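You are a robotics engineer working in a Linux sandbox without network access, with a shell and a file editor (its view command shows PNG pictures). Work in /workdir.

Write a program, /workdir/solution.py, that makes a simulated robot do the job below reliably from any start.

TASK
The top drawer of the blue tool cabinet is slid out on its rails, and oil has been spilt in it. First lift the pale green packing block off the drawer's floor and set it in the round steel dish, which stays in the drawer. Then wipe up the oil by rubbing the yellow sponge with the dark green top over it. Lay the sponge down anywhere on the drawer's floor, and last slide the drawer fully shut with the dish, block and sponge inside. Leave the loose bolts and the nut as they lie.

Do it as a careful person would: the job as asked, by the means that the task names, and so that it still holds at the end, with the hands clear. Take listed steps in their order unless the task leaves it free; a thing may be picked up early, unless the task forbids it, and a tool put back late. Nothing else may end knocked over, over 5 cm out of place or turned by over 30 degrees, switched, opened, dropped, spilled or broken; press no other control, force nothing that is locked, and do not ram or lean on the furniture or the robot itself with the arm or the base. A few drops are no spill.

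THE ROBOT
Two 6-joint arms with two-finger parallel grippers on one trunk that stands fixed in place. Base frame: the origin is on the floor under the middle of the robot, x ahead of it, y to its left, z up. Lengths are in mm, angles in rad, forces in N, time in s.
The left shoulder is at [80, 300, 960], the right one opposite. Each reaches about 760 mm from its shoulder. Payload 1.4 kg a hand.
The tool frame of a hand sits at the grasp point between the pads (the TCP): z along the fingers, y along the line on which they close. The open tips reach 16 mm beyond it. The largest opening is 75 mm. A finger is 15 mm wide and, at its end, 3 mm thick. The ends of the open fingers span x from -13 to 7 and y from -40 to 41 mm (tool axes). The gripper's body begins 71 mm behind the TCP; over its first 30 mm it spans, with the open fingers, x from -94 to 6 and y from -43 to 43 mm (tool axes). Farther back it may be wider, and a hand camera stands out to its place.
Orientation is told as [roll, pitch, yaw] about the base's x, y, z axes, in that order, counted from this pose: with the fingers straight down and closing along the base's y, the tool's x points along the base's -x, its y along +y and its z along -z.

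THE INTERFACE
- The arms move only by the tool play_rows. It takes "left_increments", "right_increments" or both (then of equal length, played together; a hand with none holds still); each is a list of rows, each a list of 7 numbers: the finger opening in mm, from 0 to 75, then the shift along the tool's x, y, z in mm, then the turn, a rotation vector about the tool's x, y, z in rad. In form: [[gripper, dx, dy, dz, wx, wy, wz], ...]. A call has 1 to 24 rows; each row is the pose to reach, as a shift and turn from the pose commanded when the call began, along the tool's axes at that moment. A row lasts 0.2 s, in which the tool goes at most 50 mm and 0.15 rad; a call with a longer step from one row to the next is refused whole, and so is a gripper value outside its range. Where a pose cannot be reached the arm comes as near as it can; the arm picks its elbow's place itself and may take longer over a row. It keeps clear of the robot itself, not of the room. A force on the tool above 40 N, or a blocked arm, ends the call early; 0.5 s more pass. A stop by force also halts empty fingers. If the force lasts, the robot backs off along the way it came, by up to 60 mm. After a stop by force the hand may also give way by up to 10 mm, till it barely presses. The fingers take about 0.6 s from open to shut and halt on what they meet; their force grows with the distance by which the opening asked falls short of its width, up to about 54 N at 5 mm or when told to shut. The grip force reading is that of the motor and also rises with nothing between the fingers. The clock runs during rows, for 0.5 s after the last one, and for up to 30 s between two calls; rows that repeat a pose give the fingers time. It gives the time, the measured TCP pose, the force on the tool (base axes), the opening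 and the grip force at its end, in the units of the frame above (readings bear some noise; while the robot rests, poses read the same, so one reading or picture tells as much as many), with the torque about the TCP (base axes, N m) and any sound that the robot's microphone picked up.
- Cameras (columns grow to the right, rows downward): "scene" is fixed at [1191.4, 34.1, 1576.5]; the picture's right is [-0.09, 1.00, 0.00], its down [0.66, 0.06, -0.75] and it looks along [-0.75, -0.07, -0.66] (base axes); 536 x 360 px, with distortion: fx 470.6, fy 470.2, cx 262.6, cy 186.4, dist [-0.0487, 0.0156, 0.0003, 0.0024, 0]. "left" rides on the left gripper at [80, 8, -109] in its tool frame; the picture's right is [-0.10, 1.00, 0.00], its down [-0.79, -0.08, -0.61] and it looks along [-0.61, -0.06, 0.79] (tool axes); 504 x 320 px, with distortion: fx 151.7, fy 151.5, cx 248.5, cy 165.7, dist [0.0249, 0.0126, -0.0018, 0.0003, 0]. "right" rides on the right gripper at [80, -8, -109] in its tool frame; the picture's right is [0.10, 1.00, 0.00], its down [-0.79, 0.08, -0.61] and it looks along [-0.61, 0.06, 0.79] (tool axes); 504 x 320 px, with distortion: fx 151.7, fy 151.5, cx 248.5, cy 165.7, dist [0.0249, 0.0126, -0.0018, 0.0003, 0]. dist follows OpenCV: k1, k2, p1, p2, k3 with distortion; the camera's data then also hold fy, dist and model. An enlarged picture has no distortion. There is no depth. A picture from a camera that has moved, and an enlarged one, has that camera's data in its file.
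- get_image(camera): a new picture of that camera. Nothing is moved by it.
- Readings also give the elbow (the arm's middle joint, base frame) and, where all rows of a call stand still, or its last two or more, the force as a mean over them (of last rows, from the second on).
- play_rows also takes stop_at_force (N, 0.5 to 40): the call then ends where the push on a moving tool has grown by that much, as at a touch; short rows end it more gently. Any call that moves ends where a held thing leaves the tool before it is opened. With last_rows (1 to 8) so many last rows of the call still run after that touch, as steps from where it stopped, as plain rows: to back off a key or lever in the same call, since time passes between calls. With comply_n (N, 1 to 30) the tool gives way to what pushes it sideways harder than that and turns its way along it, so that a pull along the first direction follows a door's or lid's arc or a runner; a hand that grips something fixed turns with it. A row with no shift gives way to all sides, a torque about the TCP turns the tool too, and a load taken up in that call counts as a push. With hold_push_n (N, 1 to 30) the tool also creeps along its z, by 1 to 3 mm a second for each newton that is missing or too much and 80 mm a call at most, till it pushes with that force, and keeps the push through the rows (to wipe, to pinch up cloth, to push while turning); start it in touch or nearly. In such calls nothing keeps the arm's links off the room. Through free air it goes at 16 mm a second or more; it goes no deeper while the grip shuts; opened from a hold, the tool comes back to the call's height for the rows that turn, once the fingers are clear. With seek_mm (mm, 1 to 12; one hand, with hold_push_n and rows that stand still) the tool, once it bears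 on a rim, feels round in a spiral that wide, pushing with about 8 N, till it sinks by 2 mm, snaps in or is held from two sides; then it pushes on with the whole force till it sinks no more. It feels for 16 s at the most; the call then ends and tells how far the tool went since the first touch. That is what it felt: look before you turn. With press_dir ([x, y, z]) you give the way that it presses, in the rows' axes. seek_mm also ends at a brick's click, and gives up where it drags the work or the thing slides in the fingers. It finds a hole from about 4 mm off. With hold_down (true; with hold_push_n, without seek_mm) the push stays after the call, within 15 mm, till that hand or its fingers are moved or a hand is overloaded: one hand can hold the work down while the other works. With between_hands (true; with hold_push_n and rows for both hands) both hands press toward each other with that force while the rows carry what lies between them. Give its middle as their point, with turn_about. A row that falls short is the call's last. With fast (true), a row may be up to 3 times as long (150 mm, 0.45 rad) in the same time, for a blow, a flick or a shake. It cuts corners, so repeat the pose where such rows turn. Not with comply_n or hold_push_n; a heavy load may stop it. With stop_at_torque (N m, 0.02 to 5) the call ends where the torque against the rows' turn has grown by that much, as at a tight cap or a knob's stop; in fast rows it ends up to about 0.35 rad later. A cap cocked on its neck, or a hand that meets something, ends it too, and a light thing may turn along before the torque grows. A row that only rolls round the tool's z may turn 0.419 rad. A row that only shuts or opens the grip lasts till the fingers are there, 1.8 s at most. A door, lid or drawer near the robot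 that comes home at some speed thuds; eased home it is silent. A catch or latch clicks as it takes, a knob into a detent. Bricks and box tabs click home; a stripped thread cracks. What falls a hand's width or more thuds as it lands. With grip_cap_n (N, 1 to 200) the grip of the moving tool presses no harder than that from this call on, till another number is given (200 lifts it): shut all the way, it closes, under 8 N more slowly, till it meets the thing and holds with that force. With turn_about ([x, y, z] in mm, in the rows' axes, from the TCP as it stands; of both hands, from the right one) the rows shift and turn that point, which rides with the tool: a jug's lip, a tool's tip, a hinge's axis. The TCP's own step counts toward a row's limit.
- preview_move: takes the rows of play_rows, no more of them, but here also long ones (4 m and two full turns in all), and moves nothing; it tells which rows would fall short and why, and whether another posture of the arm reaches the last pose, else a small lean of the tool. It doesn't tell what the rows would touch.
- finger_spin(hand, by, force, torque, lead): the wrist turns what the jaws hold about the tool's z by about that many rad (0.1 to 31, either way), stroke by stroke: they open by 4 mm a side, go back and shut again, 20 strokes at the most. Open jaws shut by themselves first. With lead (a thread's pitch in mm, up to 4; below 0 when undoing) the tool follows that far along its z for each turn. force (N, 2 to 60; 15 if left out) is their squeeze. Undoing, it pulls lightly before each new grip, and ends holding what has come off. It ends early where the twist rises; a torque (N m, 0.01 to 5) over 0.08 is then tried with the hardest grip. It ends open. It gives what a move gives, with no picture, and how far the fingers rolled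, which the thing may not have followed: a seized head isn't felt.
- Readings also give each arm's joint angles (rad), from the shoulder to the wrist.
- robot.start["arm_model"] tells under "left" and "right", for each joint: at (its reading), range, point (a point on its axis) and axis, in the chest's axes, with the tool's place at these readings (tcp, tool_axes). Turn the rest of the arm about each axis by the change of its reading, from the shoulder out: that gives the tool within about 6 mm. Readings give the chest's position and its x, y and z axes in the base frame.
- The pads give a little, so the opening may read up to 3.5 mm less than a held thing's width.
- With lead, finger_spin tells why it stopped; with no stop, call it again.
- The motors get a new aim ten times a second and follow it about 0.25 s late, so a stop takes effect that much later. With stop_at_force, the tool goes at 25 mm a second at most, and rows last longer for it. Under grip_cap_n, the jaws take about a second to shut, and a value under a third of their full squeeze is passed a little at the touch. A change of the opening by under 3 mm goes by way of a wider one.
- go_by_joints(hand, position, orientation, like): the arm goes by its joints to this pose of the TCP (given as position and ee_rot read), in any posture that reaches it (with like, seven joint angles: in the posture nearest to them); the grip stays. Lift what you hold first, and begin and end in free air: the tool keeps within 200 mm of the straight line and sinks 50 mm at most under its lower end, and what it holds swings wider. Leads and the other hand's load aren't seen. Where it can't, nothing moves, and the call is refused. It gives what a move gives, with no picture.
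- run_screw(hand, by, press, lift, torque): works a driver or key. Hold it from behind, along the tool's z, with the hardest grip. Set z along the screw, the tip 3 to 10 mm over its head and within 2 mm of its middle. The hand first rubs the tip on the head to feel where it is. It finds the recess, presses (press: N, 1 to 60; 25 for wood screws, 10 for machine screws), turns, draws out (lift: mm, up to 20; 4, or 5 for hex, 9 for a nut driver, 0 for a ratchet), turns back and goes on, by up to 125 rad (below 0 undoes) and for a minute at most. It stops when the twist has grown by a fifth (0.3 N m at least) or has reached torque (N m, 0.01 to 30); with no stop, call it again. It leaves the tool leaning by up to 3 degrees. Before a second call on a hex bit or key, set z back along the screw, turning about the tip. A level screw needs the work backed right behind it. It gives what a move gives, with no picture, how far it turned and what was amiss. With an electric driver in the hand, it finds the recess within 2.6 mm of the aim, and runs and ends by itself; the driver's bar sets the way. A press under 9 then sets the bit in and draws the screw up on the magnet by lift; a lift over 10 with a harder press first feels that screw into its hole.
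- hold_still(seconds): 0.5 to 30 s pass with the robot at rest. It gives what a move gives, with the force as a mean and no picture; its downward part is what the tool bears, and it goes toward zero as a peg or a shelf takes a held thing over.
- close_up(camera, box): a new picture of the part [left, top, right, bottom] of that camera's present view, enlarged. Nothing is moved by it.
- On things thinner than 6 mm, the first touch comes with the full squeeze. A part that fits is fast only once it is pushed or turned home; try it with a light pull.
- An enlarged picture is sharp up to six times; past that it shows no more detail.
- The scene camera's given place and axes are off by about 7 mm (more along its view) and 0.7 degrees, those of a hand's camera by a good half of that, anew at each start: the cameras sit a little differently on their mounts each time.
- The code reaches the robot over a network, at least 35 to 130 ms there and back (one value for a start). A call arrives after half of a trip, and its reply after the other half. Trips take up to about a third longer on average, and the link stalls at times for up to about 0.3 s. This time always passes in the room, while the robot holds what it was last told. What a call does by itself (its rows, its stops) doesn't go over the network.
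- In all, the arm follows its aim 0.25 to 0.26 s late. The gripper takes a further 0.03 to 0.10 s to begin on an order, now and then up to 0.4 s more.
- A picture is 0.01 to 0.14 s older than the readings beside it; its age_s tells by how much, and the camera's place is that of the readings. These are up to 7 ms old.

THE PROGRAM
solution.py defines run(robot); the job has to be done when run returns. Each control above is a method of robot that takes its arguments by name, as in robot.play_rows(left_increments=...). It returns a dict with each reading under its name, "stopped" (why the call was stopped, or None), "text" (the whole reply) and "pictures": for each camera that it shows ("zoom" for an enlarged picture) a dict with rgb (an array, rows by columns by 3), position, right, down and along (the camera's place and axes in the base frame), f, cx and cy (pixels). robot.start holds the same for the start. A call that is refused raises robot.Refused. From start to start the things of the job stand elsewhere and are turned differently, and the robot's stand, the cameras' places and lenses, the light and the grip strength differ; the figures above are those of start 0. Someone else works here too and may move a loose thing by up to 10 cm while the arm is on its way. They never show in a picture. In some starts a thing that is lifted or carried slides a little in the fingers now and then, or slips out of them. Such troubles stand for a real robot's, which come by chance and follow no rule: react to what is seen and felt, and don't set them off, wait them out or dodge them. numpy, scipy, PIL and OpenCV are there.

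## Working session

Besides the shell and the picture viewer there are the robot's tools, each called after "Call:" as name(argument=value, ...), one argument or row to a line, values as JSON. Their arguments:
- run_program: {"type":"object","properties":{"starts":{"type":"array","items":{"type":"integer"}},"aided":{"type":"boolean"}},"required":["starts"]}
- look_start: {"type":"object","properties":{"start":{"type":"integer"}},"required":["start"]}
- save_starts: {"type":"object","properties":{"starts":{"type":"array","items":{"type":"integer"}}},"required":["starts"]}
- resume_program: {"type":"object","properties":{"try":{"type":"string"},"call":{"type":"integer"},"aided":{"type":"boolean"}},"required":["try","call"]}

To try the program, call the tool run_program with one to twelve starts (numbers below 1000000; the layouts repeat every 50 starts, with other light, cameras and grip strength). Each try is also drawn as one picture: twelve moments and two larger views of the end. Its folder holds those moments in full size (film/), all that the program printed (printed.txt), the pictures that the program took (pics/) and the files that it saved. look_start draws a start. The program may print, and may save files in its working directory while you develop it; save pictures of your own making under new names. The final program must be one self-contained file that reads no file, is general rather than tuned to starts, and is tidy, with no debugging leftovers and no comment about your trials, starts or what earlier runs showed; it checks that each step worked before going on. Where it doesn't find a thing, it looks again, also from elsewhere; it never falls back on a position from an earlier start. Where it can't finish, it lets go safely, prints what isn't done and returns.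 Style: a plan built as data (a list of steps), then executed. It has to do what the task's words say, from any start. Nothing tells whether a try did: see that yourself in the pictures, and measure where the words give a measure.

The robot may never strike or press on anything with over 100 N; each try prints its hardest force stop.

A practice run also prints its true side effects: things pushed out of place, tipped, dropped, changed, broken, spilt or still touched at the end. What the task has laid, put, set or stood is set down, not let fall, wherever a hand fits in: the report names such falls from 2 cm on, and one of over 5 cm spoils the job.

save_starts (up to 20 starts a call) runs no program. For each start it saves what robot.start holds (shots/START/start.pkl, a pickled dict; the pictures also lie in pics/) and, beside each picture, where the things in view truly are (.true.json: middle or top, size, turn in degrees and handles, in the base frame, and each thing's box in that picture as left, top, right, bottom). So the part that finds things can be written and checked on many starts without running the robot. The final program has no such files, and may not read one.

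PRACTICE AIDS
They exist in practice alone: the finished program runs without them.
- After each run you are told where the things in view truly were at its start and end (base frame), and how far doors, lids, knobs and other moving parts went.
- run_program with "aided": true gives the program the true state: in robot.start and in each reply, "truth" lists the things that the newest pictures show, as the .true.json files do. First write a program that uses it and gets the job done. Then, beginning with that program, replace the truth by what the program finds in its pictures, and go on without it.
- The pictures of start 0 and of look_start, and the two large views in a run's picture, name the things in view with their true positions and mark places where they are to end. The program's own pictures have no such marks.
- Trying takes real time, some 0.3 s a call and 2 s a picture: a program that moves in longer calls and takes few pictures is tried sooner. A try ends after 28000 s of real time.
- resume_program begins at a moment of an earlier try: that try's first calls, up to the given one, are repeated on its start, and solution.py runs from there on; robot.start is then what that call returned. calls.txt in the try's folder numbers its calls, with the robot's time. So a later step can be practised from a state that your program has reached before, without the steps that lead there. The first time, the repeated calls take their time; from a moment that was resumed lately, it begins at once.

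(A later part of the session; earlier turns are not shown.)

```bash
cd /workdir/dev; cat job.py
```

```text
DROPS = 25
LEVEL_WIDTH, WIDTH_LOSS = 38.7, 17.0


class Site:
    """What the cameras have shown of the drawer and of the things in it."""

    def __init__(self, robot, hands):
        self.robot, self.hands = robot, hands
        self.drawer, self.correction, self.view = None, (np.zeros(3), np.zeros(3)), None
        self.things, self.dish, self.in_scene = {}, None, set()
        self.floor, self.oil = None, None
        self.spill, self.zone, self.wet, self.rounds = None, False, False, 0
        self.tried = []

    def obstacles(self, without=None):
        posts = [] if self.floor is None else self.floor.posts(self.drawer)
        for name, thing in self.things.items():
            length, width, height = thing.size
            if name != without:
                ends = thing.world(np.outer([-0.5, 0.5], [length - width + 5, 0, 0]))
                posts += [(x, y, 0.6 * width, height) for x, y, _ in ends]
        return Obstacles(self.drawer, self.dish, posts)

    def free_floor(self, name, points):
        """How far these points of the floor are from the walls and from all things but one."""
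        return np.minimum(self.obstacles(name).distance(points + 6 * UP), np.linalg.norm(points - self.dish, axis=-1) - DISH_RADIUS)

    def scene_view(self):
        view = View(self.robot.get_image(camera="scene")["pictures"]["scene"])
        for hand in self.hands:
            view.cover(hand.outline(), 10)
        return view

    def find_drawer(self):
        found = find_drawer(self.scene_view())
        if found is not None:
            self.drawer, *self.correction = found
        return found is not None

    def look(self):
        """Take in the drawer and whatever the scene camera shows in it."""
        self.view = self.scene_view().corrected(*self.correction)
        slid = find_slide(self.view, self.drawer)
        if abs(slid - self.drawer.slid) > 4:
            self.drawer.slid = slid
        self.in_scene = {name for name in ("dish", *SIZES) if self.drawer.slid < 200 and self.sight(name, self.view)}

    def sight(self, name, view, tcp=None):
        found = find_dish(view, self.drawer) if name == "dish" else find_thing(view, self.drawer, name, tcp)
        if found is None:
            return False
        if name == "dish":
            self.dish = found
        elif self.dish is not None and np.linalg.norm(found.centre - self.dish) < DISH_RADIUS:
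            self.things[name] = find_thing(view, self.drawer, name, tcp, DISH_BASE) or found
        else:
            self.things[name] = found
        return True

    def surveys(self, spots):
        """Views from a hand's camera above each of these spots in turn."""
        for spot in spots:
            hand, pos, rot, ease = plan_survey(self.hands, self.obstacles(), spot)
            if ease > 25:
                hand.opening = OPEN
                hand.go(self.obstacles(), pos, rot, margin=35, within=15)
                view, tcp = hand.view(), hand.pos
                hand.park(self.obstacles())
                yield view, tcp

    def floor_spots(self):
        return self.drawer.world([[80 - self.drawer.slid / 2, v, FLOOR] for v in (0, -190, 190)])

    def locate(self, name):
        """Make sure of a thing's place, from above if the scene camera doesn't show it."""
        if name not in self.in_scene and not any(self.sight(name, *seen) for seen in self.surveys(self.floor_spots())):
            raise Setback(f"the {name} is not to be seen")

    def map_floor(self, view):
        rim = about_z(np.arange(16) * np.pi / 8)[:, :, 0] * DISH_RADIUS + self.dish
        solids = [np.vstack([rim, rim + DISH_HEIGHT * UP])]
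        solids += [thing.world(corners([-0.5, -0.5, 0], [0.5, 0.5, 1]) * thing.size) for thing in self.things.values()]
        return FloorMap(view, self.drawer, solids)

    def find_oil(self):
        """Bring up to date which cells of the floor are oily; those that don't show count as they were last seen."""
        spots = self.floor_spots() if self.spill is None else [self.floor.points(self.spill, self.drawer).mean(0)]
        for view, _ in itertools.chain([(self.view, None)], self.surveys(spots)):
            floor = self.map_floor(view)
            spill = None if self.rounds else floor.spill()
            if spill is not None and (self.spill is None or (spill & self.spill).sum() > spill.sum() / 3):
                self.spill = spill if self.spill is None else self.spill | spill
                self.zone, self.wet = self.zone | floor.near(spill, 20), self.wet | spill
            if self.spill is not None:
                floor.sort_out(self.zone)
                self.wet = floor.traces(self.zone) | (self.wet & ~(floor.shown & (self.rounds > 0)))
                self.floor, self.oil = floor, floor.points(self.wet, self.drawer)
                if not self.rounds or (self.wet & ~floor.shown).sum() < max(DROPS, (self.wet & floor.shown).sum()):
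                    return
        if self.spill is None:
            raise Setback("the oil is not to be seen")


class Job:
    def __init__(self, robot):
        self.hands = [Hand(robot, side) for side in ("left", "right")]
        self.site = Site(robot, self.hands)
        self.hand, self.hold = None, None
        self.ready, self.pushed_home, self.tugs = False, False, 0

    def stand_back(self):
        """Set down what is held, take the hands away and look."""
        for hand in self.hands:
            if hand.load is not None:
                if hand.width > 4:
                    hand.touch_down()
                self.release()
        if self.site.drawer is not None:
            for hand in self.hands:
                if hand.pos[2] < FLOOR + 60 and not hand.parked:
                    hand.withdraw(Obstacles(self.site.drawer, self.site.dish))
                hand.park(self.site.obstacles())
        if self.ready:
            self.site.look()

    def get_ready(self):
        if not self.site.find_drawer():
            for hand in self.hands:
                hand.line(np.minimum(hand.pos + 80 * UP, [np.inf, np.inf, 1100]))
            raise Setback("the drawer is not to be seen")
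        for hand in self.hands:
            hand.park(self.site.obstacles())
            hand.calibrate(self.site.obstacles())
        self.ready = self.site.find_drawer()

    def is_ready(self):
        return self.ready

    def resight(self, name, tolerance, gain=1.0):
        """Look at a thing with the hand's camera, and tie the hand's readings to where it shows."""
        hand, known = self.hand, self.site.things[name]
        seen = find_thing(hand.view(), self.site.drawer, name, hand.pos, near=known.centre)
        if seen is None:
            return None
        if seen.axes[:, 0] @ known.axes[:, 0] < 0:
            seen.axes = about_z(np.pi) @ seen.axes
        change = seen.centre - known.centre
        if np.linalg.norm(change) > tolerance or seen.axes[:, 0] @ known.axes[:, 0] < np.cos(0.35) or seen.size[2] != known.size[2]:
            raise Setback(f"the {name} no longer lies as it did")
        hand.register(gain * change)
        known.axes = seen.axes
        return np.linalg.norm(change)

    def reach(self, name, hand, hold, ease):
        """Bring the open fingers just above a thing, guided by the hand's camera."""
        if ease < SAFE:
            raise Setback(f"no hand has room at the {name}")
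        self.hand, self.hold, hand.opening = hand, hold, max(hold.opening, PEEK)
        thing, obstacles = self.site.things[name], self.site.obstacles(name)
        height = thing.size[2] - hold.offset[2] + tip_depth(hold.axes, hand.opening) + 11
        pos, rot = hold.at(thing.centre, thing.axes)
        self.site.tried.append((hand.side, thing.centre, rot))
        hand.go(self.site.obstacles(), hand.standoff(obstacles, pos, rot, height + 25), rot)
        if self.resight(name, 32) is None:
            raise Setback(f"the hand's camera doesn't show the {name}")
        pos, rot = hold.at(thing.centre, thing.axes)
        if hand.kin.inverse(pos, rot)[1] < -0.04:
            raise Setback(f"the {name} lies farther off than it seemed")
        hand.go(obstacles, pos + (height + 12) * UP, rot, margin=10)
        for gain in (1.0, 0.7, 0.5):
            pos, rot = hold.at(thing.centre, thing.axes)
            hand.settle(pos + height * UP, rot)
            if (self.resight(name, 18, gain) or 0) < 2.5:
                break
        return hold.at(thing.centre, thing.axes)

    def drag(self, name, way, stroke=None):
        """Press the fingertips on a thing and take it along the floor."""
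        press = PRESSES[name]
        plan, goals = plan_drag(self.hands, self.site, name, way, stroke or press.stroke)
        if not goals:
            raise Setback(f"no hand can move the {name} from where it lies")
        pos, rot = self.reach(name, *plan)
        self.hand.grip(press.opening)
        self.hand.settle(pos + (press.depth + 4) * UP, rot, 2)
        self.hand.touch_down()
        if self.hand.pos[2] < pos[2] - 9:
            raise Setback(f"the fingers missed the {name}")
        self.hand.slide(goals, rot, press.force)
        self.stand_back()
        self.site.locate(name)

    def reopen(self):
        """Draw the drawer out again after work in it has made it slide."""
        out = self.site.drawer.axes[:, 0]
        hand, pos, rot, ease = plan_pull(self.hands, self.site)
        if ease > SAFE:
            hand.opening = 0.0
            hand.go(self.site.obstacles(), pos + 50 * UP, rot)
            hand.settle(pos, rot, 4)
            hand.line(pos + (self.site.drawer.slid + 50) * out, rot, step=3)
            hand.line(hand.pos - 40 * out, rot, step=6)
            self.stand_back()

    def free_sponge(self, corner, inward):
        """Pinch the sponge's loose end, and work its caught corner up the wall and off the top with a gentle, swaying pull."""
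        site = self.site
        if self.tugs == 3:
            raise Impasse("the sponge is stuck fast in the drawer's wall")
        pos, rot = self.reach("sponge", *plan_pinch(self.hands, site))
        hand, self.tugs = self.hand, self.tugs + 1
        hand.line(pos + 8 * UP, rot, step=5)
        hand.settle(pos, rot, 2)
        hand.touch_down()
        hand.play([hand.pos] * 8, push=8)
        hand.grip(0.0)
        level = hand.pos[2]
        hand.rise(45)
        for stroke in range(20):
            rising, level, pull = hand.pos[2] > level + 12, hand.pos[2], -min(7 + 1.5 * stroke, 20)
            with contextlib.suppress(Setback):
                if rising:
                    hand.line(*plan_tug(hand, site, corner, inward), step=3.5, push=pull)
                else:
                    hand.play(hand.pos + np.outer(10 * np.sin(np.arange(1, 13) * np.pi / 6), np.cross(UP, inward)), push=pull)
            if hand.pos[2] > FLOOR + 235:
                break
        with contextlib.suppress(Setback):
            if hand.pos[2] > FLOOR + 235:
                self.drape_sponge()
            else:
                hand.line(pos + 30 * UP, rot, step=5)
        hand.touch_down()
        self.release()
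        self.stand_back()

    def drape_sponge(self):
        """Lower a sponge that hangs by a corner slantwise, so that it comes to lie flat."""
        hand, site = self.hand, self.site
        hand.load = self.hold.load(SIZES["sponge"])
        pos, rot, _ = plan_aside(hand, self.hold, site, site.drawer.world([30, 130, FLOOR]), 30)
        above = hand.standoff(site.obstacles("sponge"), pos - rot @ self.hold.axes.T @ self.hold.offset * LEVEL, rot, 80)
        hand.go(site.obstacles("sponge"), np.r_[above[:2], FLOOR + 225], rot, within=40)
        hand.line(above, rot, step=10)
        hand.line(pos + 4 * UP, rot, step=5)

    def fetch(self, name):
        """How a hand can take a thing for its work, after moving it to a roomier place if need be; else None."""
        site = self.site
        for moves_left in range(6, -1, -1):
            if site.drawer.slid > 14:
                self.reopen()
                site.locate(name)
            site.find_oil()
            thing = site.things[name]
            if thing.size[2] > thing.size[1]:
                sides = thing.world(np.array([[0, -70, 0], [0, 70, 0]]))
                self.drag(name, np.array([thing.centre, sides[site.free_floor(name, sides).argmax()]]))
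                continue
            snag = find_snag(site) if name == "sponge" else None
            if snag is not None:
                self.free_sponge(*snag)
                site.locate(name)
                continue
            grasps = Grasps(self.hands, site, name)
            if not grasps.options:
                return None
            plan = grasps.best()
            way = plan_route(site, name, grasps.prospects) if plan[2] < SAFE + 1 and moves_left else []
            if len(way) < 2:
                return plan if plan[2] >= SAFE else None
            if name == "block":
                site.zone = site.zone | site.floor.near(site.floor.along(way, site.drawer), 35)
            self.drag(name, way)

    def close_on(self, name, pos, rot):
        """Lower the fingers round a thing and close them."""
        hand = self.hand
        hand.line(pos + 8 * UP, rot, step=5)
        hand.settle(pos + (4 if name == "block" else 0) * UP, rot, 2)
        if name == "block":
            hand.touch_down()
        if hand.pos[2] > pos[2] + 9:
            raise Setback(f"the fingers didn't get down beside the {name}")
        hand.load = self.hold.load(SIZES[name])
        hand.grip(0.0, GRIPS[name].force)
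        if hand.width < 28:
            raise Setback(f"the fingers have no good hold on the {name}")

    def release(self):
        self.hand.load = None
        self.hand.grip(self.hold.opening)

    def pick_block(self):
        """The block's sloping sides slip from all but a level grip, which is the one that reads widest."""
        plan = self.fetch("block")
        if plan is None:
            raise Setback("no hand can take the block to the dish")
        pos, rot = self.reach("block", *plan)
        leans, lean, misfit = np.linspace(-0.11, 0.11, 23), 0.0, 0.0
        for tries_left in range(4, -1, -1):
            self.close_on("block", pos, turn(lean * np.cross(rot[:, 1], UP)) @ rot)
            if self.hand.width > LEVEL_WIDTH - 0.45 or not tries_left:
                break
            misfit += (self.hand.width - LEVEL_WIDTH + WIDTH_LOSS * np.abs(leans - lean)) ** 2
            lean = leans[misfit.argmin()]
            self.release()
        self.hand.rise(25)
        if self.hand.width < LEVEL_WIDTH - 2:
            raise Setback("the block is slipping")

    def place_block(self):
        hand, site = self.hand, self.site
        for tolerance in (0, 4, 4, 8):
            pos, rot, ease = plan_block_place(hand, self.hold, site)
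            if ease < SAFE:
                raise Setback("the hand has no room in the dish")
            hand.go(site.obstacles("block"), pos + (DISH_HEIGHT - DISH_BASE + 16) * UP, rot, margin=14)
            dish = find_dish(hand.view(), site.drawer, site.dish)
            if dish is None:
                dish = find_dish(site.scene_view().corrected(*site.correction), site.drawer, site.dish)
            if dish is None:
                raise Setback("the dish is not to be seen")
            change = dish - site.dish
            if np.linalg.norm(change) < 15:
                break
            site.dish = dish
        hand.settle(pos + change + (DISH_HEIGHT - DISH_BASE + 10) * UP, rot, 3)
        hand.line(pos + change + 8 * UP, rot, step=6)
        hand.touch_down()
        self.hold.opening = min(hand.width + 14, OPEN)
        self.release()

    def block_in_dish(self):
        self.site.locate("dish")
        self.site.locate("block")
        return np.linalg.norm(self.site.things["block"].centre - self.site.dish) < DISH_FLOOR - 20

    def wipe_oil(self):
        """Wipe with the sponge in the fingers, or under the fingertips where no grip on it reaches all of the oil."""
        plan = self.fetch("sponge")
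        for action in (self.rub, self.shove_sponge_aside) if plan is None else (lambda: self.pick_sponge(plan), self.wipe, self.lay_sponge):
            action()

    def pick_sponge(self, plan):
        self.close_on("sponge", *self.reach("sponge", *plan))
        self.hand.rise(18)
        if self.hand.width < 22:
            raise Setback("the sponge is slipping")

    def wipe(self):
        hand, obstacles = self.hand, self.site.obstacles("sponge")
        lanes, rot, ease = plan_wipe(hand, self.hold, self.site)
        if ease < SAFE - 12:
            raise Setback("the hand has no room over the oil")
        for start, end in [*lanes, *lanes[-2::-1]]:
            hand.go(obstacles, start + 16 * UP, rot, margin=12, within=6)
            hand.line(start + 2 * UP, rot, step=5)
            hand.touch_down()
            hand.line(np.r_[end[:2], hand.pos[2]] + 10 * (end - start) / np.linalg.norm(end - start), rot, step=8)
            hand.rise(20)
        self.site.rounds += 1

    def lay_sponge(self):
        hand = self.hand
        pos, rot, ease = plan_aside(hand, self.hold, self.site, hand.pos - hand.rot @ self.hold.axes.T @ self.hold.offset, 100)
        if ease < SAFE:
            raise Setback("there is no free place for the sponge")
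        hand.go(self.site.obstacles("sponge"), pos + 14 * UP, rot, margin=12)
        hand.line(pos + 4 * UP, rot, step=5)
        hand.touch_down()
        self.release()

    def shift_sponge(self, appeal):
        for _ in range(4):
            way = plan_route(self.site, "sponge", appeal)
            if np.linalg.norm(way[0] - way[-1]) < 40:
                break
            self.drag("sponge", way)

    def rub(self):
        site = self.site
        zigzag = np.concatenate([lane[::1 if index % 2 else -1] for index, lane in enumerate(wipe_lanes(site))])
        self.shift_sponge(lambda cells: 25 - np.linalg.norm(cells - zigzag[0], axis=1))
        self.drag("sponge", np.vstack([site.things["sponge"].centre, zigzag, zigzag[-2::-1]]), np.inf)
        site.rounds += 1

    def shove_sponge_aside(self):
        self.shift_sponge(lambda cells: 12 + out_of_sight(self.site, cells, self.site.things["sponge"].axes))

    def oil_gone(self):
        self.site.locate("sponge")
        self.site.find_oil()
        return self.site.rounds > 0 and len(self.site.oil) < DROPS * self.site.rounds ** 2

    def push_drawer(self):
        drawer, out = self.site.drawer, self.site.drawer.axes[:, 0]
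        hand, pos, rot, ease = plan_push(self.hands, self.site)
        if ease < SAFE:
            raise Setback("no hand can follow the drawer in")
        hand.opening = 0.0
        hand.go(self.site.obstacles(), pos + 45 * out, rot, within=3)
        home = pos - (TRAVEL - drawer.slid) * out
        hand.line(pos - 15 * out, rot, step=5)
        for _ in range(14):
            if (hand.pos - home) @ out > 50:
                hand.line(home + max((hand.pos - home) @ out - 40, 35) * out, rot, step=8)
                drawer.slid = TRAVEL - (hand.pos - home) @ out
        for _ in range(14):
            before = (hand.pos - home) @ out
            hand.line(home + (before - 10) * out, rot, step=3)
            if before - (hand.pos - home) @ out < 4 and before < 25:
                self.pushed_home, drawer.slid = True, TRAVEL
                break
        hand.line(hand.pos + 60 * out, rot)

    def drawer_shut(self):
        return self.pushed_home and self.site.drawer.slid > TRAVEL - 25


Step = collections.namedtuple("Step", "aim actions done tries")

PLAN = [
    Step("find the open drawer", [Job.get_ready], Job.is_ready, 3),
    Step("set the packing block in the dish", [Job.pick_block, Job.place_block], Job.block_in_dish, 8),
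    Step("wipe up the oil and lay the sponge down", [Job.wipe_oil], Job.oil_gone, 8),
    Step("slide the drawer shut", [Job.push_drawer], Job.drawer_shut, 3),
]


def carry_out(job, step, troubles):
    """Work at a step until a look shows it done; the hands are empty and clear at each look."""
    for tries_left in range(step.tries, -1, -1):
        try:
            job.stand_back()
            if step.done(job):
                return True
            for action in step.actions if tries_left else []:
                action(job)
        except troubles as trouble:
            print(f"Trying to {step.aim}: {trouble}")
        except Impasse as reason:
            print(f"Unable to {step.aim}: {reason}")
            break
    return False


def run(robot):
    job = Job(robot)
    for index, step in enumerate(PLAN):
        if not carry_out(job, step, (Setback, robot.Refused)):
            print("Not done: " + "; ".join(left.aim for left in PLAN[index:]))
            return
    print("The job is done.")
```

```bash
cd /workdir/dev; cat kin.py geo.py; cat see.py
```

```text
import collections
import contextlib
import copy
import itertools

import numpy as np
import cv2
from scipy import ndimage, sparse, spatial
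from scipy.sparse import csgraph
from scipy.spatial.transform import Rotation

DOWN = np.diag([-1.0, 1.0, -1.0])


def turn(vector):
    vector = np.asarray(vector, float)
    return Rotation.from_rotvec(vector.reshape(-1, 3)).as_matrix().reshape(vector.shape + (3,))


def about_z(angle):
    return turn(np.multiply.outer(angle, [0.0, 0.0, 1.0]))


def tool_pose(reply, side):
    rot = Rotation.from_euler("xyz", reply[side + "_ee_rot"]).as_matrix() @ DOWN
    return np.array(reply[side + "_position"], float), rot


class Kinematics:
    """Closed-form kinematics of one arm; a posture is (swing, shoulder, elbow, wrist pitch, wrist yaw, roll)."""

    def __init__(self, start, side):
        model = start["arm_model"][side]
        point = np.array(model["point"]) + start["chest position"]
        axis, at, axes = np.array(model["axis"]), np.array(model["at"]), np.array(model["tool_axes"])
        self.base = np.array([point[0][0], point[0][1], point[1][2]])
        self.offset = np.linalg.norm((point[1] - point[0])[:2])
        upper, fore = point[3] - point[1], point[4] - point[3]
        self.upper, self.fore = np.linalg.norm(upper), np.linalg.norm(fore)
        self.reach = self.upper + self.fore - 12
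        self.crook = at[3] - np.arccos(upper @ fore / self.upper / self.fore)
        wrist = point[5] + axis[5] * ((point[6] - point[5]) @ axis[5])
        self.link = np.linalg.norm(wrist - point[4])
        self.tcp = (np.array(model["tcp"]) + start["chest position"] - wrist) @ axes
        limits = np.array(model["range"])[[0, 1, 3, 4, 5, 6]]
        limits[0] = np.sort(limits[0] * axis[0][2])
        limits[4] -= np.pi / 2
        self.limits = limits

    def inverse(self, pos, rot):
        """Postures for TCP poses, and the room (rad, or 200 mm of stretch) that each leaves to the nearest limit."""
        wrist = pos - rot @ self.tcp - self.base
        swing = np.arctan2(wrist[..., 1], wrist[..., 0])
        local = about_z(-swing) @ rot
        pitch = np.arctan2(local[..., 0, 2], local[..., 2, 2]) % (2 * np.pi)
        yaw = np.arcsin(np.clip(local[..., 1, 2], -1, 1))
        roll = np.arctan2(local[..., 1, 0], local[..., 1, 1])
        out = np.hypot(wrist[..., 0], wrist[..., 1]) - self.offset - self.link * np.sin(pitch)
        up = wrist[..., 2] - self.link * np.cos(pitch)
        cosine = (out ** 2 + up ** 2 - self.upper ** 2 - self.fore ** 2) / (2 * self.upper * self.fore)
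        bend = np.arccos(np.clip(cosine, -1, 1))
        shoulder = np.arctan2(out, up) - np.arctan2(self.fore * np.sin(bend), self.upper + self.fore * np.cos(bend))
        elbow = bend + self.crook
        posture = np.stack([swing, shoulder, elbow, pitch - shoulder - elbow, yaw, roll], -1)
        room = np.minimum(posture - self.limits[:, 0], self.limits[:, 1] - posture) - 0.04
        room[..., 2] = np.minimum(self.limits[2, 1] - elbow - 0.04, (self.reach - np.hypot(out, up) - 4) / 200)
        return posture, room.min(-1)

    def within_reach(self, pos, rot):
        """Positions drawn in just so far that the elbow stays bent: on a straight arm the force reading runs wild."""
        posture = self.inverse(pos, rot)[0]
        joints = self.joints(posture)
        stretch = pos - self.forward(posture)[0] + joints[..., 2, :] - joints[..., 0, :]
        return pos - stretch * np.maximum(1 - self.reach / np.linalg.norm(stretch, axis=-1, keepdims=True), 0)

    def joints(self, posture):
        """The shoulder, elbow, pitch joint and wrist points."""
        swing, shoulder, elbow, wrist = np.moveaxis(posture[..., :4], -1, 0)
        angles = np.stack([np.full_like(swing, np.pi / 2), shoulder, shoulder + elbow - self.crook, shoulder + elbow + wrist], -1)
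        lengths = [self.offset, self.upper, self.fore, self.link]
        out, up = np.cumsum(lengths * np.sin(angles), -1), np.cumsum(lengths * np.cos(angles), -1)
        return self.base + np.stack([out * np.cos(swing)[..., None], out * np.sin(swing)[..., None], up], -1)

    def forward(self, posture):
        rot = (about_z(posture[..., 0]) @ turn(np.multiply.outer(posture[..., 1:4].sum(-1), [0.0, 1.0, 0.0]))
               @ turn(np.multiply.outer(posture[..., 4], [-1.0, 0.0, 0.0])) @ about_z(posture[..., 5]))
        return self.joints(posture)[..., 3, :] + rot @ self.tcp, rot

FLOOR = 795.0
FRONT, SIDE, FACE, TRAVEL = 201.0, 300.0, -152.0, 375.0
HANDLE, HANDLE_Z = 255.0, 912.0
DISH_RADIUS, DISH_HEIGHT, DISH_FLOOR, DISH_BASE = 74.0, 42.0, 62.0, 14.0
SIZES = {"block": np.array([72.0, 40.0, 16.0]), "sponge": np.array([90.0, 60.0, 31.0])}
TIP, OPEN, ARM_RADIUS = 16.0, 75.0, 48.0
CAMERA = np.array([80.0, 0.0, -109.0])
UP, LEVEL = np.array([0.0, 0.0, 1.0]), np.array([1.0, 1.0, 0.0])

# Boxes (low corner, high corner) in the drawer's frame: u out along the rails, v across, z up.
SLIDING = np.array([[[FRONT, -315, 780], [219, 315, 932]], [[219, -300, 895], [HANDLE, 300, 922]],
                    [[FACE, SIDE, 780], [FRONT, SIDE + 3, 899]], [[FACE, -SIDE - 3, 780], [FRONT, -SIDE, 899]]])
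STANDING = np.array([[[-620, -342, 0], [FACE, 342, 969]], [[-620, -330, 960], [-240, 330, 1065]],
                     [[-620, -330, 960], [-370, 330, 1260]]], float)

# Balls (x, y, z, radius) in the tool's frame; a finger's y counts from its pad.
FINGER = np.array([[4, 1.5, 13, 3], [-7, 1.5, 13, 3], [3, 3, 0, 4], [-17, 3, 0, 4], [1, 6, -18, 6], [-30, 5, -18, 5],
                   [-2, 10, -36, 9], [-25, 10, -36, 9], [-48, 8, -38, 8], [-4, 17, -58, 12], [-30, 17, -58, 12],
                   [-58, 15, -60, 11], [-88, 13, -63, 9]], float)
BODY = np.array([[x, y, -79, 11] for x in (-84, -44, -4) for y in (-34, 0, 34)]
                + [[-44, 0, z, 31] for z in (-105, -135, -165)]
                + [[-82, 0, -102, 17], [10, 0, -118, 10], [35, 0, -118, 10], [60, 0, -118, 11], [86, 0, -120, 21]], float)


def choices(*values):
    return np.stack(np.meshgrid(*values, indexing="ij"), -1).reshape(-1, len(values))


def hand_balls(opening):
    finger = FINGER + [0, opening / 2, 0, 0]
    return np.vstack([finger, finger * [1, -1, 1, 1], BODY])


def box_distance(points, boxes):
    points = np.ascontiguousarray(np.moveaxis(points, -1, 0), np.float32)
    nearest = np.inf
    for low, high in boxes.tolist():
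        beyond = np.array([np.maximum(a - p, p - b) for a, b, p in zip(low, high, points)])
        nearest = np.minimum(nearest, np.sqrt((np.maximum(beyond, 0) ** 2).sum(0)) + np.minimum(beyond.max(0), 0))
    return nearest


class Drawer:
    """The frame of the fully open drawer, and how far it has slid in from there."""

    def __init__(self, x, y, heading):
        self.origin, self.axes, self.heading = np.array([x, y, 0.0]), about_z(heading), heading
        self.slid = 0.0

    def local(self, points):
        return (points - self.origin) @ self.axes

    def world(self, points):
        return np.asarray(points, float) @ self.axes.T + self.origin

    def boxes(self):
        return np.vstack([SLIDING - [self.slid, 0, 0], STANDING])


class Obstacles:
    """The furniture, the dish, and upright posts (x, y, radius, height) that stand for other things in the drawer."""

    def __init__(self, drawer, dish=None, posts=()):
        self.drawer, self.dish, self.posts = drawer, dish, posts

    def distance(self, points):
        gap = box_distance(self.drawer.local(points), self.drawer.boxes())
        low = points[..., 2] < FLOOR + DISH_HEIGHT + 60
        x, y, z = (points[low] - FLOOR * UP).T.astype(np.float32)
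        sides = [(np.hypot(x - a, y - b) - radius, z - height) for a, b, radius, height in self.posts]
        if self.dish is not None:
            out = np.hypot(x - self.dish[0], y - self.dish[1])
            wall = np.interp(z, [DISH_BASE, DISH_HEIGHT], [DISH_FLOOR, DISH_RADIUS - 2])
            sides.append((np.maximum(wall - out, out - DISH_RADIUS), z - DISH_HEIGHT))
        nearest = gap[low]
        for beside, above in sides:
            apart = np.hypot(np.maximum(beside, 0), np.maximum(above, 0))
            nearest = np.minimum(nearest, apart + np.minimum(np.maximum(beside, above), 0))
        gap[low] = nearest
        return gap


def search(score, low, high, tribes=16, count=240, rounds=14):
    """The best point of a box for a vectorised score: tribes spread along the first axis evolve, the worst die out."""
    rng = np.random.default_rng(0)
    low, span = np.array(low, float), np.subtract(high, low)
    points = rng.random((tribes, 2 * count, len(low)))
    points[..., 0] = (points[..., 0] + np.arange(tribes)[:, None]) / tribes
    for spread in np.geomspace(0.15, 0.008, rounds):
        values = score((low + points * span).reshape(-1, len(low))).reshape(points.shape[:2])
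        alive = np.argsort(-values.max(1))[:max(2, int(0.88 * len(points)))]
        elite = points[alive[:, None], np.argsort(-values[alive])[:, :count // 20]]
        fresh = np.tile(elite, (1, 19, 1))
        fresh += rng.normal(size=fresh.shape) * spread * rng.random(fresh.shape[:2] + (1,)) * np.r_[0.4, [1.5] * (len(low) - 1)]
        points = np.clip(np.concatenate([elite, fresh], 1), 0, 1)
    return low + elite[0, 0] * span, values.max()


def apply(rot, vector):
    return (rot @ np.asarray(vector, float)[..., None])[..., 0]


def tool_axes(yaw, pitch, roll):
    return about_z(yaw) @ turn(np.multiply.outer(roll, [1, 0, 0])) @ turn(np.multiply.outer(pitch, [0, 1, 0])) @ DOWN


def tip_depth(rot, opening):
    """How far the lowest corner of the fingertips lies below the TCP."""
    down = -rot[..., 2, :]
    return TIP * down[..., 2] + np.maximum(7 * down[..., 0], -10 * down[..., 0]) + np.abs(down[..., 1]) * (opening / 2 + 2)


def corners(low, high):
    return np.array([[x, y, z] for x in (low[0], high[0]) for y in (low[1], high[1]) for z in (low[2], high[2])], float)


def slab(length, width, radius, heights):
    """Corner points of a rounded rectangle at each of the heights."""
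    angle = np.radians([[a + b for b in (0, 45, 90)] for a in (0, 90, 180, 270)])
    centre = np.array([[1, 1], [-1, 1], [-1, -1], [1, -1]]) * [length / 2 - radius, width / 2 - radius]
    flat = (centre[:, None] + radius * np.stack([np.cos(angle), np.sin(angle)], -1)).reshape(-1, 2)
    return np.vstack([np.c_[flat, np.full(len(flat), z)] for z in heights])


SHAPES = {"block": np.vstack([corners((-36, -20, 0), (36, 20, 0)), corners((-30, -14, 16), (30, 14, 16))])[::2],
          "top": slab(92, 62, 7, (25, 31)), "sponge": slab(92, 62, 7, (2, 31)), "standing": slab(92, 32, 5, (2, 61))}


def refine(residuals, guess, steps, sigmas, scale, rounds=8, expected=None):
    """Robust least squares, with a prior of the given widths round the guess."""
    x, prior = np.array(guess, float), 1 / np.square(sigmas)
    expected = x.copy() if expected is None else expected
    for _ in range(rounds):
        error = residuals(x) / scale
        slope = np.stack([(residuals(x + h) - residuals(x - h)) / (2 * scale * h.sum()) for h in np.diag(steps)], 1)
        weight = 1 / (1 + error ** 2) ** 1.5 * min(1.0, 150 / len(error))
        x -= np.linalg.solve(slope.T @ (slope * weight[:, None]) + np.diag(prior),
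                             slope.T @ (error * weight) + prior * (x - expected))
    return x


def blocked(eye, points, boxes):
    """Whether a box lies on the line from the eye to each point."""
    hit = np.zeros(np.broadcast(eye, points).shape[:-1], bool)
    way = points - eye + 1e-6
    for low, high in boxes:
        first, second = (low - eye) / way, (high - eye) / way
        hit |= np.maximum(np.minimum(first, second).max(-1), 0) < np.minimum(np.maximum(first, second).min(-1), 1)
    return hit


class View:
    """A picture freed of distortion and colour cast, with its camera."""

    def __init__(self, picture):
        rgb, self.f, self.centre = picture["rgb"], picture["f"], np.array([picture["cx"], picture["cy"]])
        self.axes = np.array([picture["right"], picture["down"], picture["along"]], float)
        self.position = np.array(picture["position"], float)
        self.covered = np.zeros(rgb.shape[:2], np.uint8)
        if picture.get("dist") is not None:
            lens = np.array([[self.f, 0, self.centre[0]], [0, self.f, self.centre[1]], [0, 0, 1]])
            true_lens = lens.copy()
            true_lens[1, 1] = picture.get("fy", self.f)
            maps = cv2.initUndistortRectifyMap(true_lens, np.array(picture["dist"], float), None, lens, rgb.shape[1::-1], cv2.CV_32F)
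            rgb = cv2.remap(rgb, *maps, cv2.INTER_LINEAR, borderMode=cv2.BORDER_REPLICATE)
            self.covered = cv2.remap(self.covered, *maps, cv2.INTER_NEAREST, borderValue=1)
        self.rgb = rgb
        colour = cv2.GaussianBlur(rgb.astype(np.float32), (0, 0), 0.7)
        self.light = colour.mean(2)
        grey = (self.light > 25) & (self.light < 230) & (np.ptp(colour, axis=2) < 0.22 * self.light)
        if grey.sum() > 500:
            colour /= np.median(colour[grey] / self.light[grey, None], 0)
        red, green, blue = np.moveaxis(np.log(colour + 8), 2, 0)
        self.green, self.blue = green - red, blue - green
        self.glare = cv2.dilate((colour.max(2) > 225).astype(np.uint8), np.ones((3, 3))) * (self.green < 0.085)

    def corrected(self, tilt, shift):
        view = copy.copy(self)
        view.axes, view.position = self.axes @ turn(tilt).T, self.position + shift
        return view

    def depth(self, points):
        return (points - self.position) @ self.axes[2]

    def project(self, points):
        seen = (points - self.position) @ self.axes.T
        return seen[..., :2] / np.maximum(seen[..., 2:], 1) * self.f + self.centre

    def onto(self, pixels, height):
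        way = (pixels - self.centre) / self.f @ self.axes[:2] + self.axes[2]
        return self.position + way * ((height - self.position[2]) / np.minimum(way[..., 2:], -1e-3))

    def sample(self, image, pixels, outside=0.0):
        grid = pixels.reshape(-1, pixels.shape[-2], 2).astype(np.float32)
        return cv2.remap(image, grid, None, cv2.INTER_LINEAR, borderValue=outside).reshape(pixels.shape[:-1])

    def cover(self, groups, margin):
        """Mark the outline of each group of balls as hidden."""
        ring = about_z(np.arange(8) * np.pi / 4)[:, :, 0] @ self.axes
        for balls in groups:
            points = (balls[:, None, :3] + ring * (balls[:, 3, None, None] + margin)).reshape(-1, 3)
            points = points[self.depth(points) > 15]
            if len(points) > 2:
                cv2.fillConvexPoly(self.covered, cv2.convexHull(self.project(points).astype(np.int32)), 1)

    def shows(self, points, drawer, margin=4.0):
        """Whether each point is in the picture, behind neither the robot nor the furniture."""
        boxes = drawer.boxes()[:len(SLIDING) + 1] + np.array([[-margin], [margin]])
        pixels = self.project(points)
        inside = np.all((pixels > 2) & (pixels < np.array(self.light.shape[::-1]) - 3), -1)
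< truncated lines 299-300 >
...)

    def blueness(self):
        return np.where(self.blue > 0.02, np.clip((self.blue + self.green - 0.12) / 0.24, 0, 1), 0).astype(np.float32)


def paint_cabinet(view, drawer, slid=0.0):
    """How blue each pixel would be, with the drawer slid in that far."""
    inner, outer = 204 - slid, 219 - slid
    parts = [[(((-600, -338, 500), (-162, 338, 950)), 255), (((-600, -342, 933), (FACE, 342, 960)), 255),
              (((-600, -330, 960), (-164, 330, 960)), 0), (((-164, -342, 960), (FACE, 342, 969)), 255),
              (((-550, 330, 960), (FACE, 342, 969)), 255), (((-550, -342, 960), (FACE, -330, 969)), 255)],
             [(((-162, -304, 790), (max(inner, -162), 304, 897)), 0)],
             [(((inner, -315, 789), (outer, 315, 931)), 255)], [(((outer, -298, 912), (HANDLE - slid, 298, 927)), 0)]]
    if drawer.local(view.position)[0] > -162:
        parts[0].insert(1, (((-162, -304, 790), (-162, 304, 933)), 0))
    nearest = int(np.searchsorted([-162, max(inner, -162), outer], drawer.local(view.position)[0]))
    rows, columns = view.light.shape
    canvas = np.zeros((3 * rows, 3 * columns), np.uint8)
    for index in [*range(nearest), *range(3, nearest, -1), nearest]:
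        for box, value in parts[index]:
            outline = (view.project(drawer.world(corners(*box))) * 3 + 1) * 16
            cv2.fillConvexPoly(canvas, cv2.convexHull(outline.astype(np.int32)), value, cv2.LINE_8, 4)
    return cv2.resize(canvas, (columns, rows), interpolation=cv2.INTER_AREA).astype(np.float32) / 255


def find_drawer(view):
    """The open drawer, from the blue edges of its front and of the cabinet's top; None if they don't show."""
    blue, cell = view.blueness(), 6
    grid = np.stack(np.meshgrid(np.arange(-300, 1500, cell), np.arange(-1000, 1000, cell), indexing="ij"), -1)
    flat = {z: cv2.GaussianBlur(view.sample(blue, view.project(np.dstack([grid, np.full(grid.shape[:2], z)]))), (0, 0), 1)
            for z in (930, 968)}
    across, back = np.arange(-300, 301, 30), np.arange(-200, -450, -30)
    marks = ([(211, v, 930, 1) for v in across] + [(243, v, 930, -1) for v in across[::2]]
             + [(-158, v, 968, 1) for v in across] + [(-195, v, 968, -1) for v in across[::2]]
             + [(u, v, 968, 1) for u in back for v in (-336, 336)] + [(u, v, 968, -0.5) for u in back for v in (-305, 305)]
             + [(211, v, 930, w) for v, w in ((-308, 2), (308, 2), (-345, -2), (345, -2))])
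    marks, best = np.array(marks, float), (0, None)
    for heading in np.radians(np.arange(90, 270, 2)):
        shifts = np.rint((marks[:, :3] @ about_z(heading).T)[:, :2] / cell).astype(int)
        score = sum(w * flat[int(z)][110 + i:190 + i, 105 + j:230 + j] for (i, j), (_, _, z, w) in zip(shifts, marks))
        if score.max() > best[0]:
            i, j = np.unravel_index(score.argmax(), score.shape)
            best = (score.max(), [*grid[110 + i, 105 + j], heading])
    if best[1] is None:
        return None
    guess = x = np.r_[best[1], 0, 0, 0]

    def painted(x, blur):
        return cv2.GaussianBlur(paint_cabinet(view.corrected([x[3], x[4], 0], x[5] * UP), Drawer(*x[:3])), (0, 0), blur)

    for blur in (4.0, 2.0, 1.2):
        edges = (np.abs(painted(x, blur) - 0.5) < 0.47) & (view.covered == 0)
        if edges.sum() < 500:
            return None
        seen = cv2.GaussianBlur(blue, (0, 0), blur)[edges]
        x = refine(lambda x: painted(x, blur)[edges] - seen, x, [1.5, 1.5, 0.004, 0.002, 0.002, 1.5],
                   [50, 50, 0.1, 0.008, 0.008, 6], 0.2, 5, guess)
    near = (np.abs(painted(x, 4.0) - 0.5) < 0.48) & (view.covered == 0)
    if not np.corrcoef(painted(x, 1.0)[near], blue[near])[0, 1] > 0.55:
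        return None
    return Drawer(*x[:3]), np.array([x[3], x[4], 0]), x[5] * UP


def find_slide(view, drawer):
    """How far the drawer has slid in; where the picture leaves that open, as near as may be to what was known."""
    blue, free = view.blueness(), (view.covered == 0) & (paint_cabinet(view, drawer, TRAVEL) == 0)

    def misfit(slid):
        return np.square(paint_cabinet(view, drawer, slid) - blue)[free].sum() + 0.05 * abs(slid - drawer.slid)

    rough = min(np.linspace(0, TRAVEL, 51), key=misfit)
    return min(np.clip(rough + np.arange(-6, 7), 0, TRAVEL), key=misfit)


class Sighting:
    """How a thing lies on the floor."""

    def __init__(self, size, x, y, yaw):
        self.size, self.centre, self.axes = size, np.array([x, y, FLOOR]), about_z(yaw)

    def world(self, points):
        return points @ self.axes.T + self.centre


def patches(mask):
    _, labels, stats, _ = cv2.connectedComponentsWithStats(cv2.morphologyEx(mask.astype(np.uint8), cv2.MORPH_OPEN, np.ones((3, 3))))
    return [labels == index for index in 1 + np.argsort(-stats[1:, 4])[:8] if stats[index, 4] > 40]


def convex(patch):
    return cv2.fillConvexPoly(np.zeros(patch.shape), cv2.convexHull(cv2.findNonZero(patch.astype(np.uint8))), 1) > 0


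def candidates(view, name):
    """Patches of the picture with a thing's colours, each with a shape that it may show and the trust in that."""
    tint = view.blue + 0.61 * view.green
    smooth = cv2.GaussianBlur(np.where(view.green > 0.07, tint, 0), (0, 0), 1.5)
    least = 0.085 if name == "block" else np.clip(9 / (view.light + 8), 0.1, 0.15)
    green = (view.blue < -0.15 * view.green) & (view.light > 14) & (view.green > least)
    for patch in [*patches(green & (smooth > -0.008 if name == "block" else smooth < 0.008)), *map(convex, patches(green))]:
        depth, hue = np.median(view.green[patch & green]), np.median(tint[patch & green])
        if name == "block" and depth < 0.28 and hue > -0.005:
            yield patch, "block", 1.0
        if name == "sponge" and hue < -0.02:
            yield patch, "top", 1.0
            for vivid in patches(patch & (view.green > 0.55 * np.percentile(view.green[patch], 80)))[:1]:
                yield vivid, "top", 0.85
    if name == "sponge":
        yellow = (view.blue < -0.3) & (view.green > -0.45) & (view.light > 14)
        body = cv2.morphologyEx((yellow | green | (view.light > 190)).astype(np.uint8), cv2.MORPH_CLOSE, np.ones((3, 3)))
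        for patch in patches(body):
            if (yellow | green & (tint < -0.02))[patch].mean() > 0.15:
                yield from ((patch, shape, 0.92) for shape in ("sponge", "standing"))


def fit_shape(view, drawer, patch, shape, base, tcp, dazzled):
    """How well a shape's outline can be laid on a patch, and its pose; with a hand's TCP, that hand's error is fitted too."""
    pivot, level = view.position if tcp is None else tcp, FLOOR + base + shape[:, 2].mean()
    edge = max(cv2.findContours(patch.astype(np.uint8), cv2.RETR_EXTERNAL, cv2.CHAIN_APPROX_NONE)[0], key=len)[:, 0]
    filling = np.maximum(cv2.fillPoly(np.zeros(patch.shape, np.float32), [edge], 1), np.float32(0.8) * dazzled)
    middle, edge = view.onto(np.argwhere(patch).mean(0)[::-1], level), edge[::len(edge) // 150 + 1].astype(float)
    edge = edge[view.shows(view.onto(edge, level), drawer) & (view.sample(dazzled, edge) == 0)]
    if len(edge) < 15:
        return 0.0, None
    size = view.depth(middle) / view.f

    def placed(points, x):
        return (points @ about_z(x[2]).T + [x[0], x[1], FLOOR + base - x[5]] - pivot) @ turn([x[3], x[4], 0]) + pivot

    def overhang(x):
        hull = cv2.convexHull(view.project(placed(shape, x)).astype(np.float32))[:, 0].astype(float)
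        normal = (np.roll(hull, -1, 0) - hull)[:, ::-1] * [1, -1]
        normal /= np.linalg.norm(normal, axis=1, keepdims=True)
        return (edge @ normal.T - (hull * normal).sum(1)).max(1) * size

    def match(x):
        top = placed(choices(np.linspace(-0.85, 0.85, 9), np.linspace(-0.7, 0.7, 5), [1.0]) * shape.max(0), x)
        shown = view.shows(top, drawer, 0)
        filled = view.sample(filling, view.project(top))[shown].mean() if shown.mean() > 0.3 else 0.0
        return filled * np.mean(1 / (1 + (overhang(x) / (3 * scale)) ** 2))

    steps, scale = [0.3, 0.3, 0.005, 0.003, 0.003, 0.3], max(1.0, 0.8 * size)
    sigmas = [300, 300, 3] + ([1e-6] * 3 if tcp is None else [0.04, 0.04, 6])
    starts = [np.r_[refine(lambda x: overhang(np.r_[x, 0, 0, 0]), [*middle[:2], yaw], steps[:3], sigmas[:3], 6.0, 5), 0, 0, 0]
              for yaw in np.arange(4) * np.pi / 4]
    starts.sort(key=lambda x: np.abs(overhang(x)).mean())
    x = max((refine(overhang, guess, steps, sigmas, scale, 10) for guess in starts[:2]), key=match)
    return match(x), x[:3]


def find_thing(view, drawer, name, tcp=None, base=0.0, near=None):
    """The block or the sponge, whichever way up that lies; None if no patch fits."""
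    best, glare = (0.55 if name == "block" else 0.66, None), cv2.dilate(view.glare, np.ones((3, 3)))
    for patch, shape, trust in candidates(view, name):
        middle = view.onto(np.argwhere(patch).mean(0)[::-1], FLOOR + base + SHAPES[shape][:, 2].mean())
        u, v, _ = drawer.local(middle)
        placed = FACE - 30 < u < FRONT + 30 and abs(v) < SIDE + 30 and (near is None or np.linalg.norm(middle - near) < 140)
        if placed and trust > best[0]:
            match, pose = fit_shape(view, drawer, patch, SHAPES[shape], base, tcp, glare * (shape in ("block", "top")))
            if trust * match > best[0]:
                best = (trust * match, Sighting(SIZES[name][[0, 2, 1]] if shape == "standing" else SIZES[name], *pose))
    return best[1]


def find_dish(view, drawer, near=None, reach=130):
    """The middle of the dish, from the round edge of its rim; None if no such edge stands out."""
    shade = np.log(cv2.GaussianBlur(view.light, (0, 0), 1) + 25)
    spokes = about_z(np.arange(60) * np.pi / 30)[:, :, 0]

    def score(centres, width):
        rim = centres[:, None] + (DISH_RADIUS - 1) * spokes + DISH_HEIGHT * UP
        shown = view.shows(rim, drawer)
        ring = np.array([view.sample(shade, view.project(rim + k * width * spokes)) for k in (-1, 0, 1)])
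        slide = width * np.cross(UP, spokes)
        along = np.abs(view.sample(shade, view.project(rim + slide)) - view.sample(shade, view.project(rim - slide)))
        edge = np.clip((np.abs(np.diff(ring, axis=0)).sum(0) - along) / 0.25, 0, 1)
        return (edge * shown).sum(1) / np.maximum(shown.sum(1), 30)

    def mesh(us, vs):
        return np.stack(np.meshgrid(us, vs, [0.0]), -1).reshape(-1, 3)

    centres = drawer.world(mesh(np.arange(FACE + 50, FRONT - 55, 4), np.arange(55 - SIDE, SIDE - 55, 4)) + FLOOR * UP)
    if near is not None:
        centres = centres[np.linalg.norm(centres - near, axis=1) < reach]
    centres = centres[score(centres, 5).argmax()] + mesh(np.arange(-5, 6), np.arange(-5, 6))
    scores = score(centres, 4)
    return centres[scores.argmax()] if scores.max() > 0.55 else None


def find_tips(view, apex):
    """How far (along the picture's right and down) the wedge of the shut fingers shows from its due place."""
    across, down = np.meshgrid(np.arange(-28, 28.1, 0.5), np.arange(-36, 36.1, 0.5))
    shade = view.sample(np.log(view.light + 25), view.project(apex) + np.dstack([across, down]) * view.f / view.depth(apex))
    beyond = np.maximum(np.abs(across) - np.interp(down, [0, 15, 20], [2, 6.5, 10]), -down)
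    band = (np.abs(beyond) < 2.5) & (down < 20)
    outer, inner = band & (beyond > 0), band & (beyond < 0)
    score = cv2.filter2D(shade, -1, outer / outer.sum() - inner / inner.sum()) * (np.hypot(across, down) < 14)
    return np.array([across.flat[score.argmax()], down.flat[score.argmax()]]) if score.max() > 0.25 else None


class FloorMap:
    """The drawer's floor from above: which cells show, and which stand out as yellowish or bright."""

    CELL = 2.0

    def __init__(self, view, drawer, solids):
        u, v = np.meshgrid(np.arange(FACE - TRAVEL, FRONT, self.CELL), np.arange(-SIDE, SIDE, self.CELL))
        self.cells = np.dstack([u, v, np.full(u.shape, FLOOR)])
        points = drawer.world(self.cells - [drawer.slid, 0, 0])
        self.open, pixels = view.shows(points, drawer, 8), view.project(points)
        view = copy.copy(view)
        view.covered = view.covered.copy()
        view.cover([np.c_[solid, np.zeros(len(solid))] for solid in solids], 9)
        self.shown = self.open & (view.sample(view.covered, pixels) == 0)

        def relief(image):
            flat = view.sample(image, pixels)
            flat = np.where(self.shown, flat - np.median(flat[self.shown]), 0)
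            ground = cv2.medianBlur(np.clip(127 * flat + 127.5, 0, 255).astype(np.uint8), 81) / 127 - 1
            return cv2.GaussianBlur(flat - ground, (0, 0), 1.3) * self.shown

        bright = relief(np.log(view.light + 8))
        self.yellow, self.bright = (relief(view.blue) < -0.04) & (bright > -0.3), bright > 0.3
        self.marks = cv2.morphologyEx((self.yellow | self.bright).astype(np.uint8), cv2.MORPH_CLOSE, np.ones((3, 3)))
        self.free, self.parts = self.depth(self.open), []

    def depth(self, mask):
        return cv2.distanceTransform(np.pad(mask.astype(np.uint8), 1), cv2.DIST_L2, 5)[1:-1, 1:-1] * self.CELL

    def points(self, mask, drawer):
        return drawer.world(self.cells[mask] - [drawer.slid, 0, 0])

    def spill(self):
        """The cells of the broadest patch, if it is broad enough for a spill."""
        depth = self.depth(self.marks)
        labels = cv2.connectedComponents(cv2.morphologyEx(self.marks, cv2.MORPH_OPEN, np.ones((5, 5))))[1]
        return labels == labels.flat[depth.argmax()] if depth.max() > 16 else None

    def near(self, mask, distance):
        return ndimage.distance_transform_edt(~mask) * self.CELL <= distance

    def along(self, way, drawer):
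        """The cells under the corners and the legs of a way."""
        bends = (drawer.local(way) + [drawer.slid, 0, 0] - self.cells[0, 0])[:, :2] / self.CELL
        return cv2.polylines(np.zeros(self.marks.shape, np.uint8), [bends.astype(np.int32)], False, 1) > 0

    def traces(self, zone):
        """The cells of a zone that are oily."""
        return (cv2.morphologyEx(self.marks, cv2.MORPH_OPEN, np.ones((5, 5))) > 0) & zone

    def sort_out(self, zone):
        """Tell the bolts and the nut, bright specks away from where oil may be, from the free floor."""
        _, labels, stats, _ = cv2.connectedComponentsWithStats((self.bright & ~self.near(zone, 5)).astype(np.uint8))
        self.parts = [labels == index for index in 1 + np.flatnonzero(stats[1:, 4] > 25)]

    def posts(self, drawer):
        circles = [cv2.minEnclosingCircle(self.points(part, drawer)[:, :2].astype(np.float32)) for part in self.parts]
        return [(x, y, radius, 12.0) for (x, y), radius in circles if radius < 45]

    def room(self, points, drawer):
        """How far round each point the floor was in view."""
        column, row, _ = np.moveaxis((drawer.local(points) + [drawer.slid, 0, 0] - self.cells[0, 0]) / self.CELL, -1, 0)
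        return ndimage.map_coordinates(self.free, [row, column], order=1)
```

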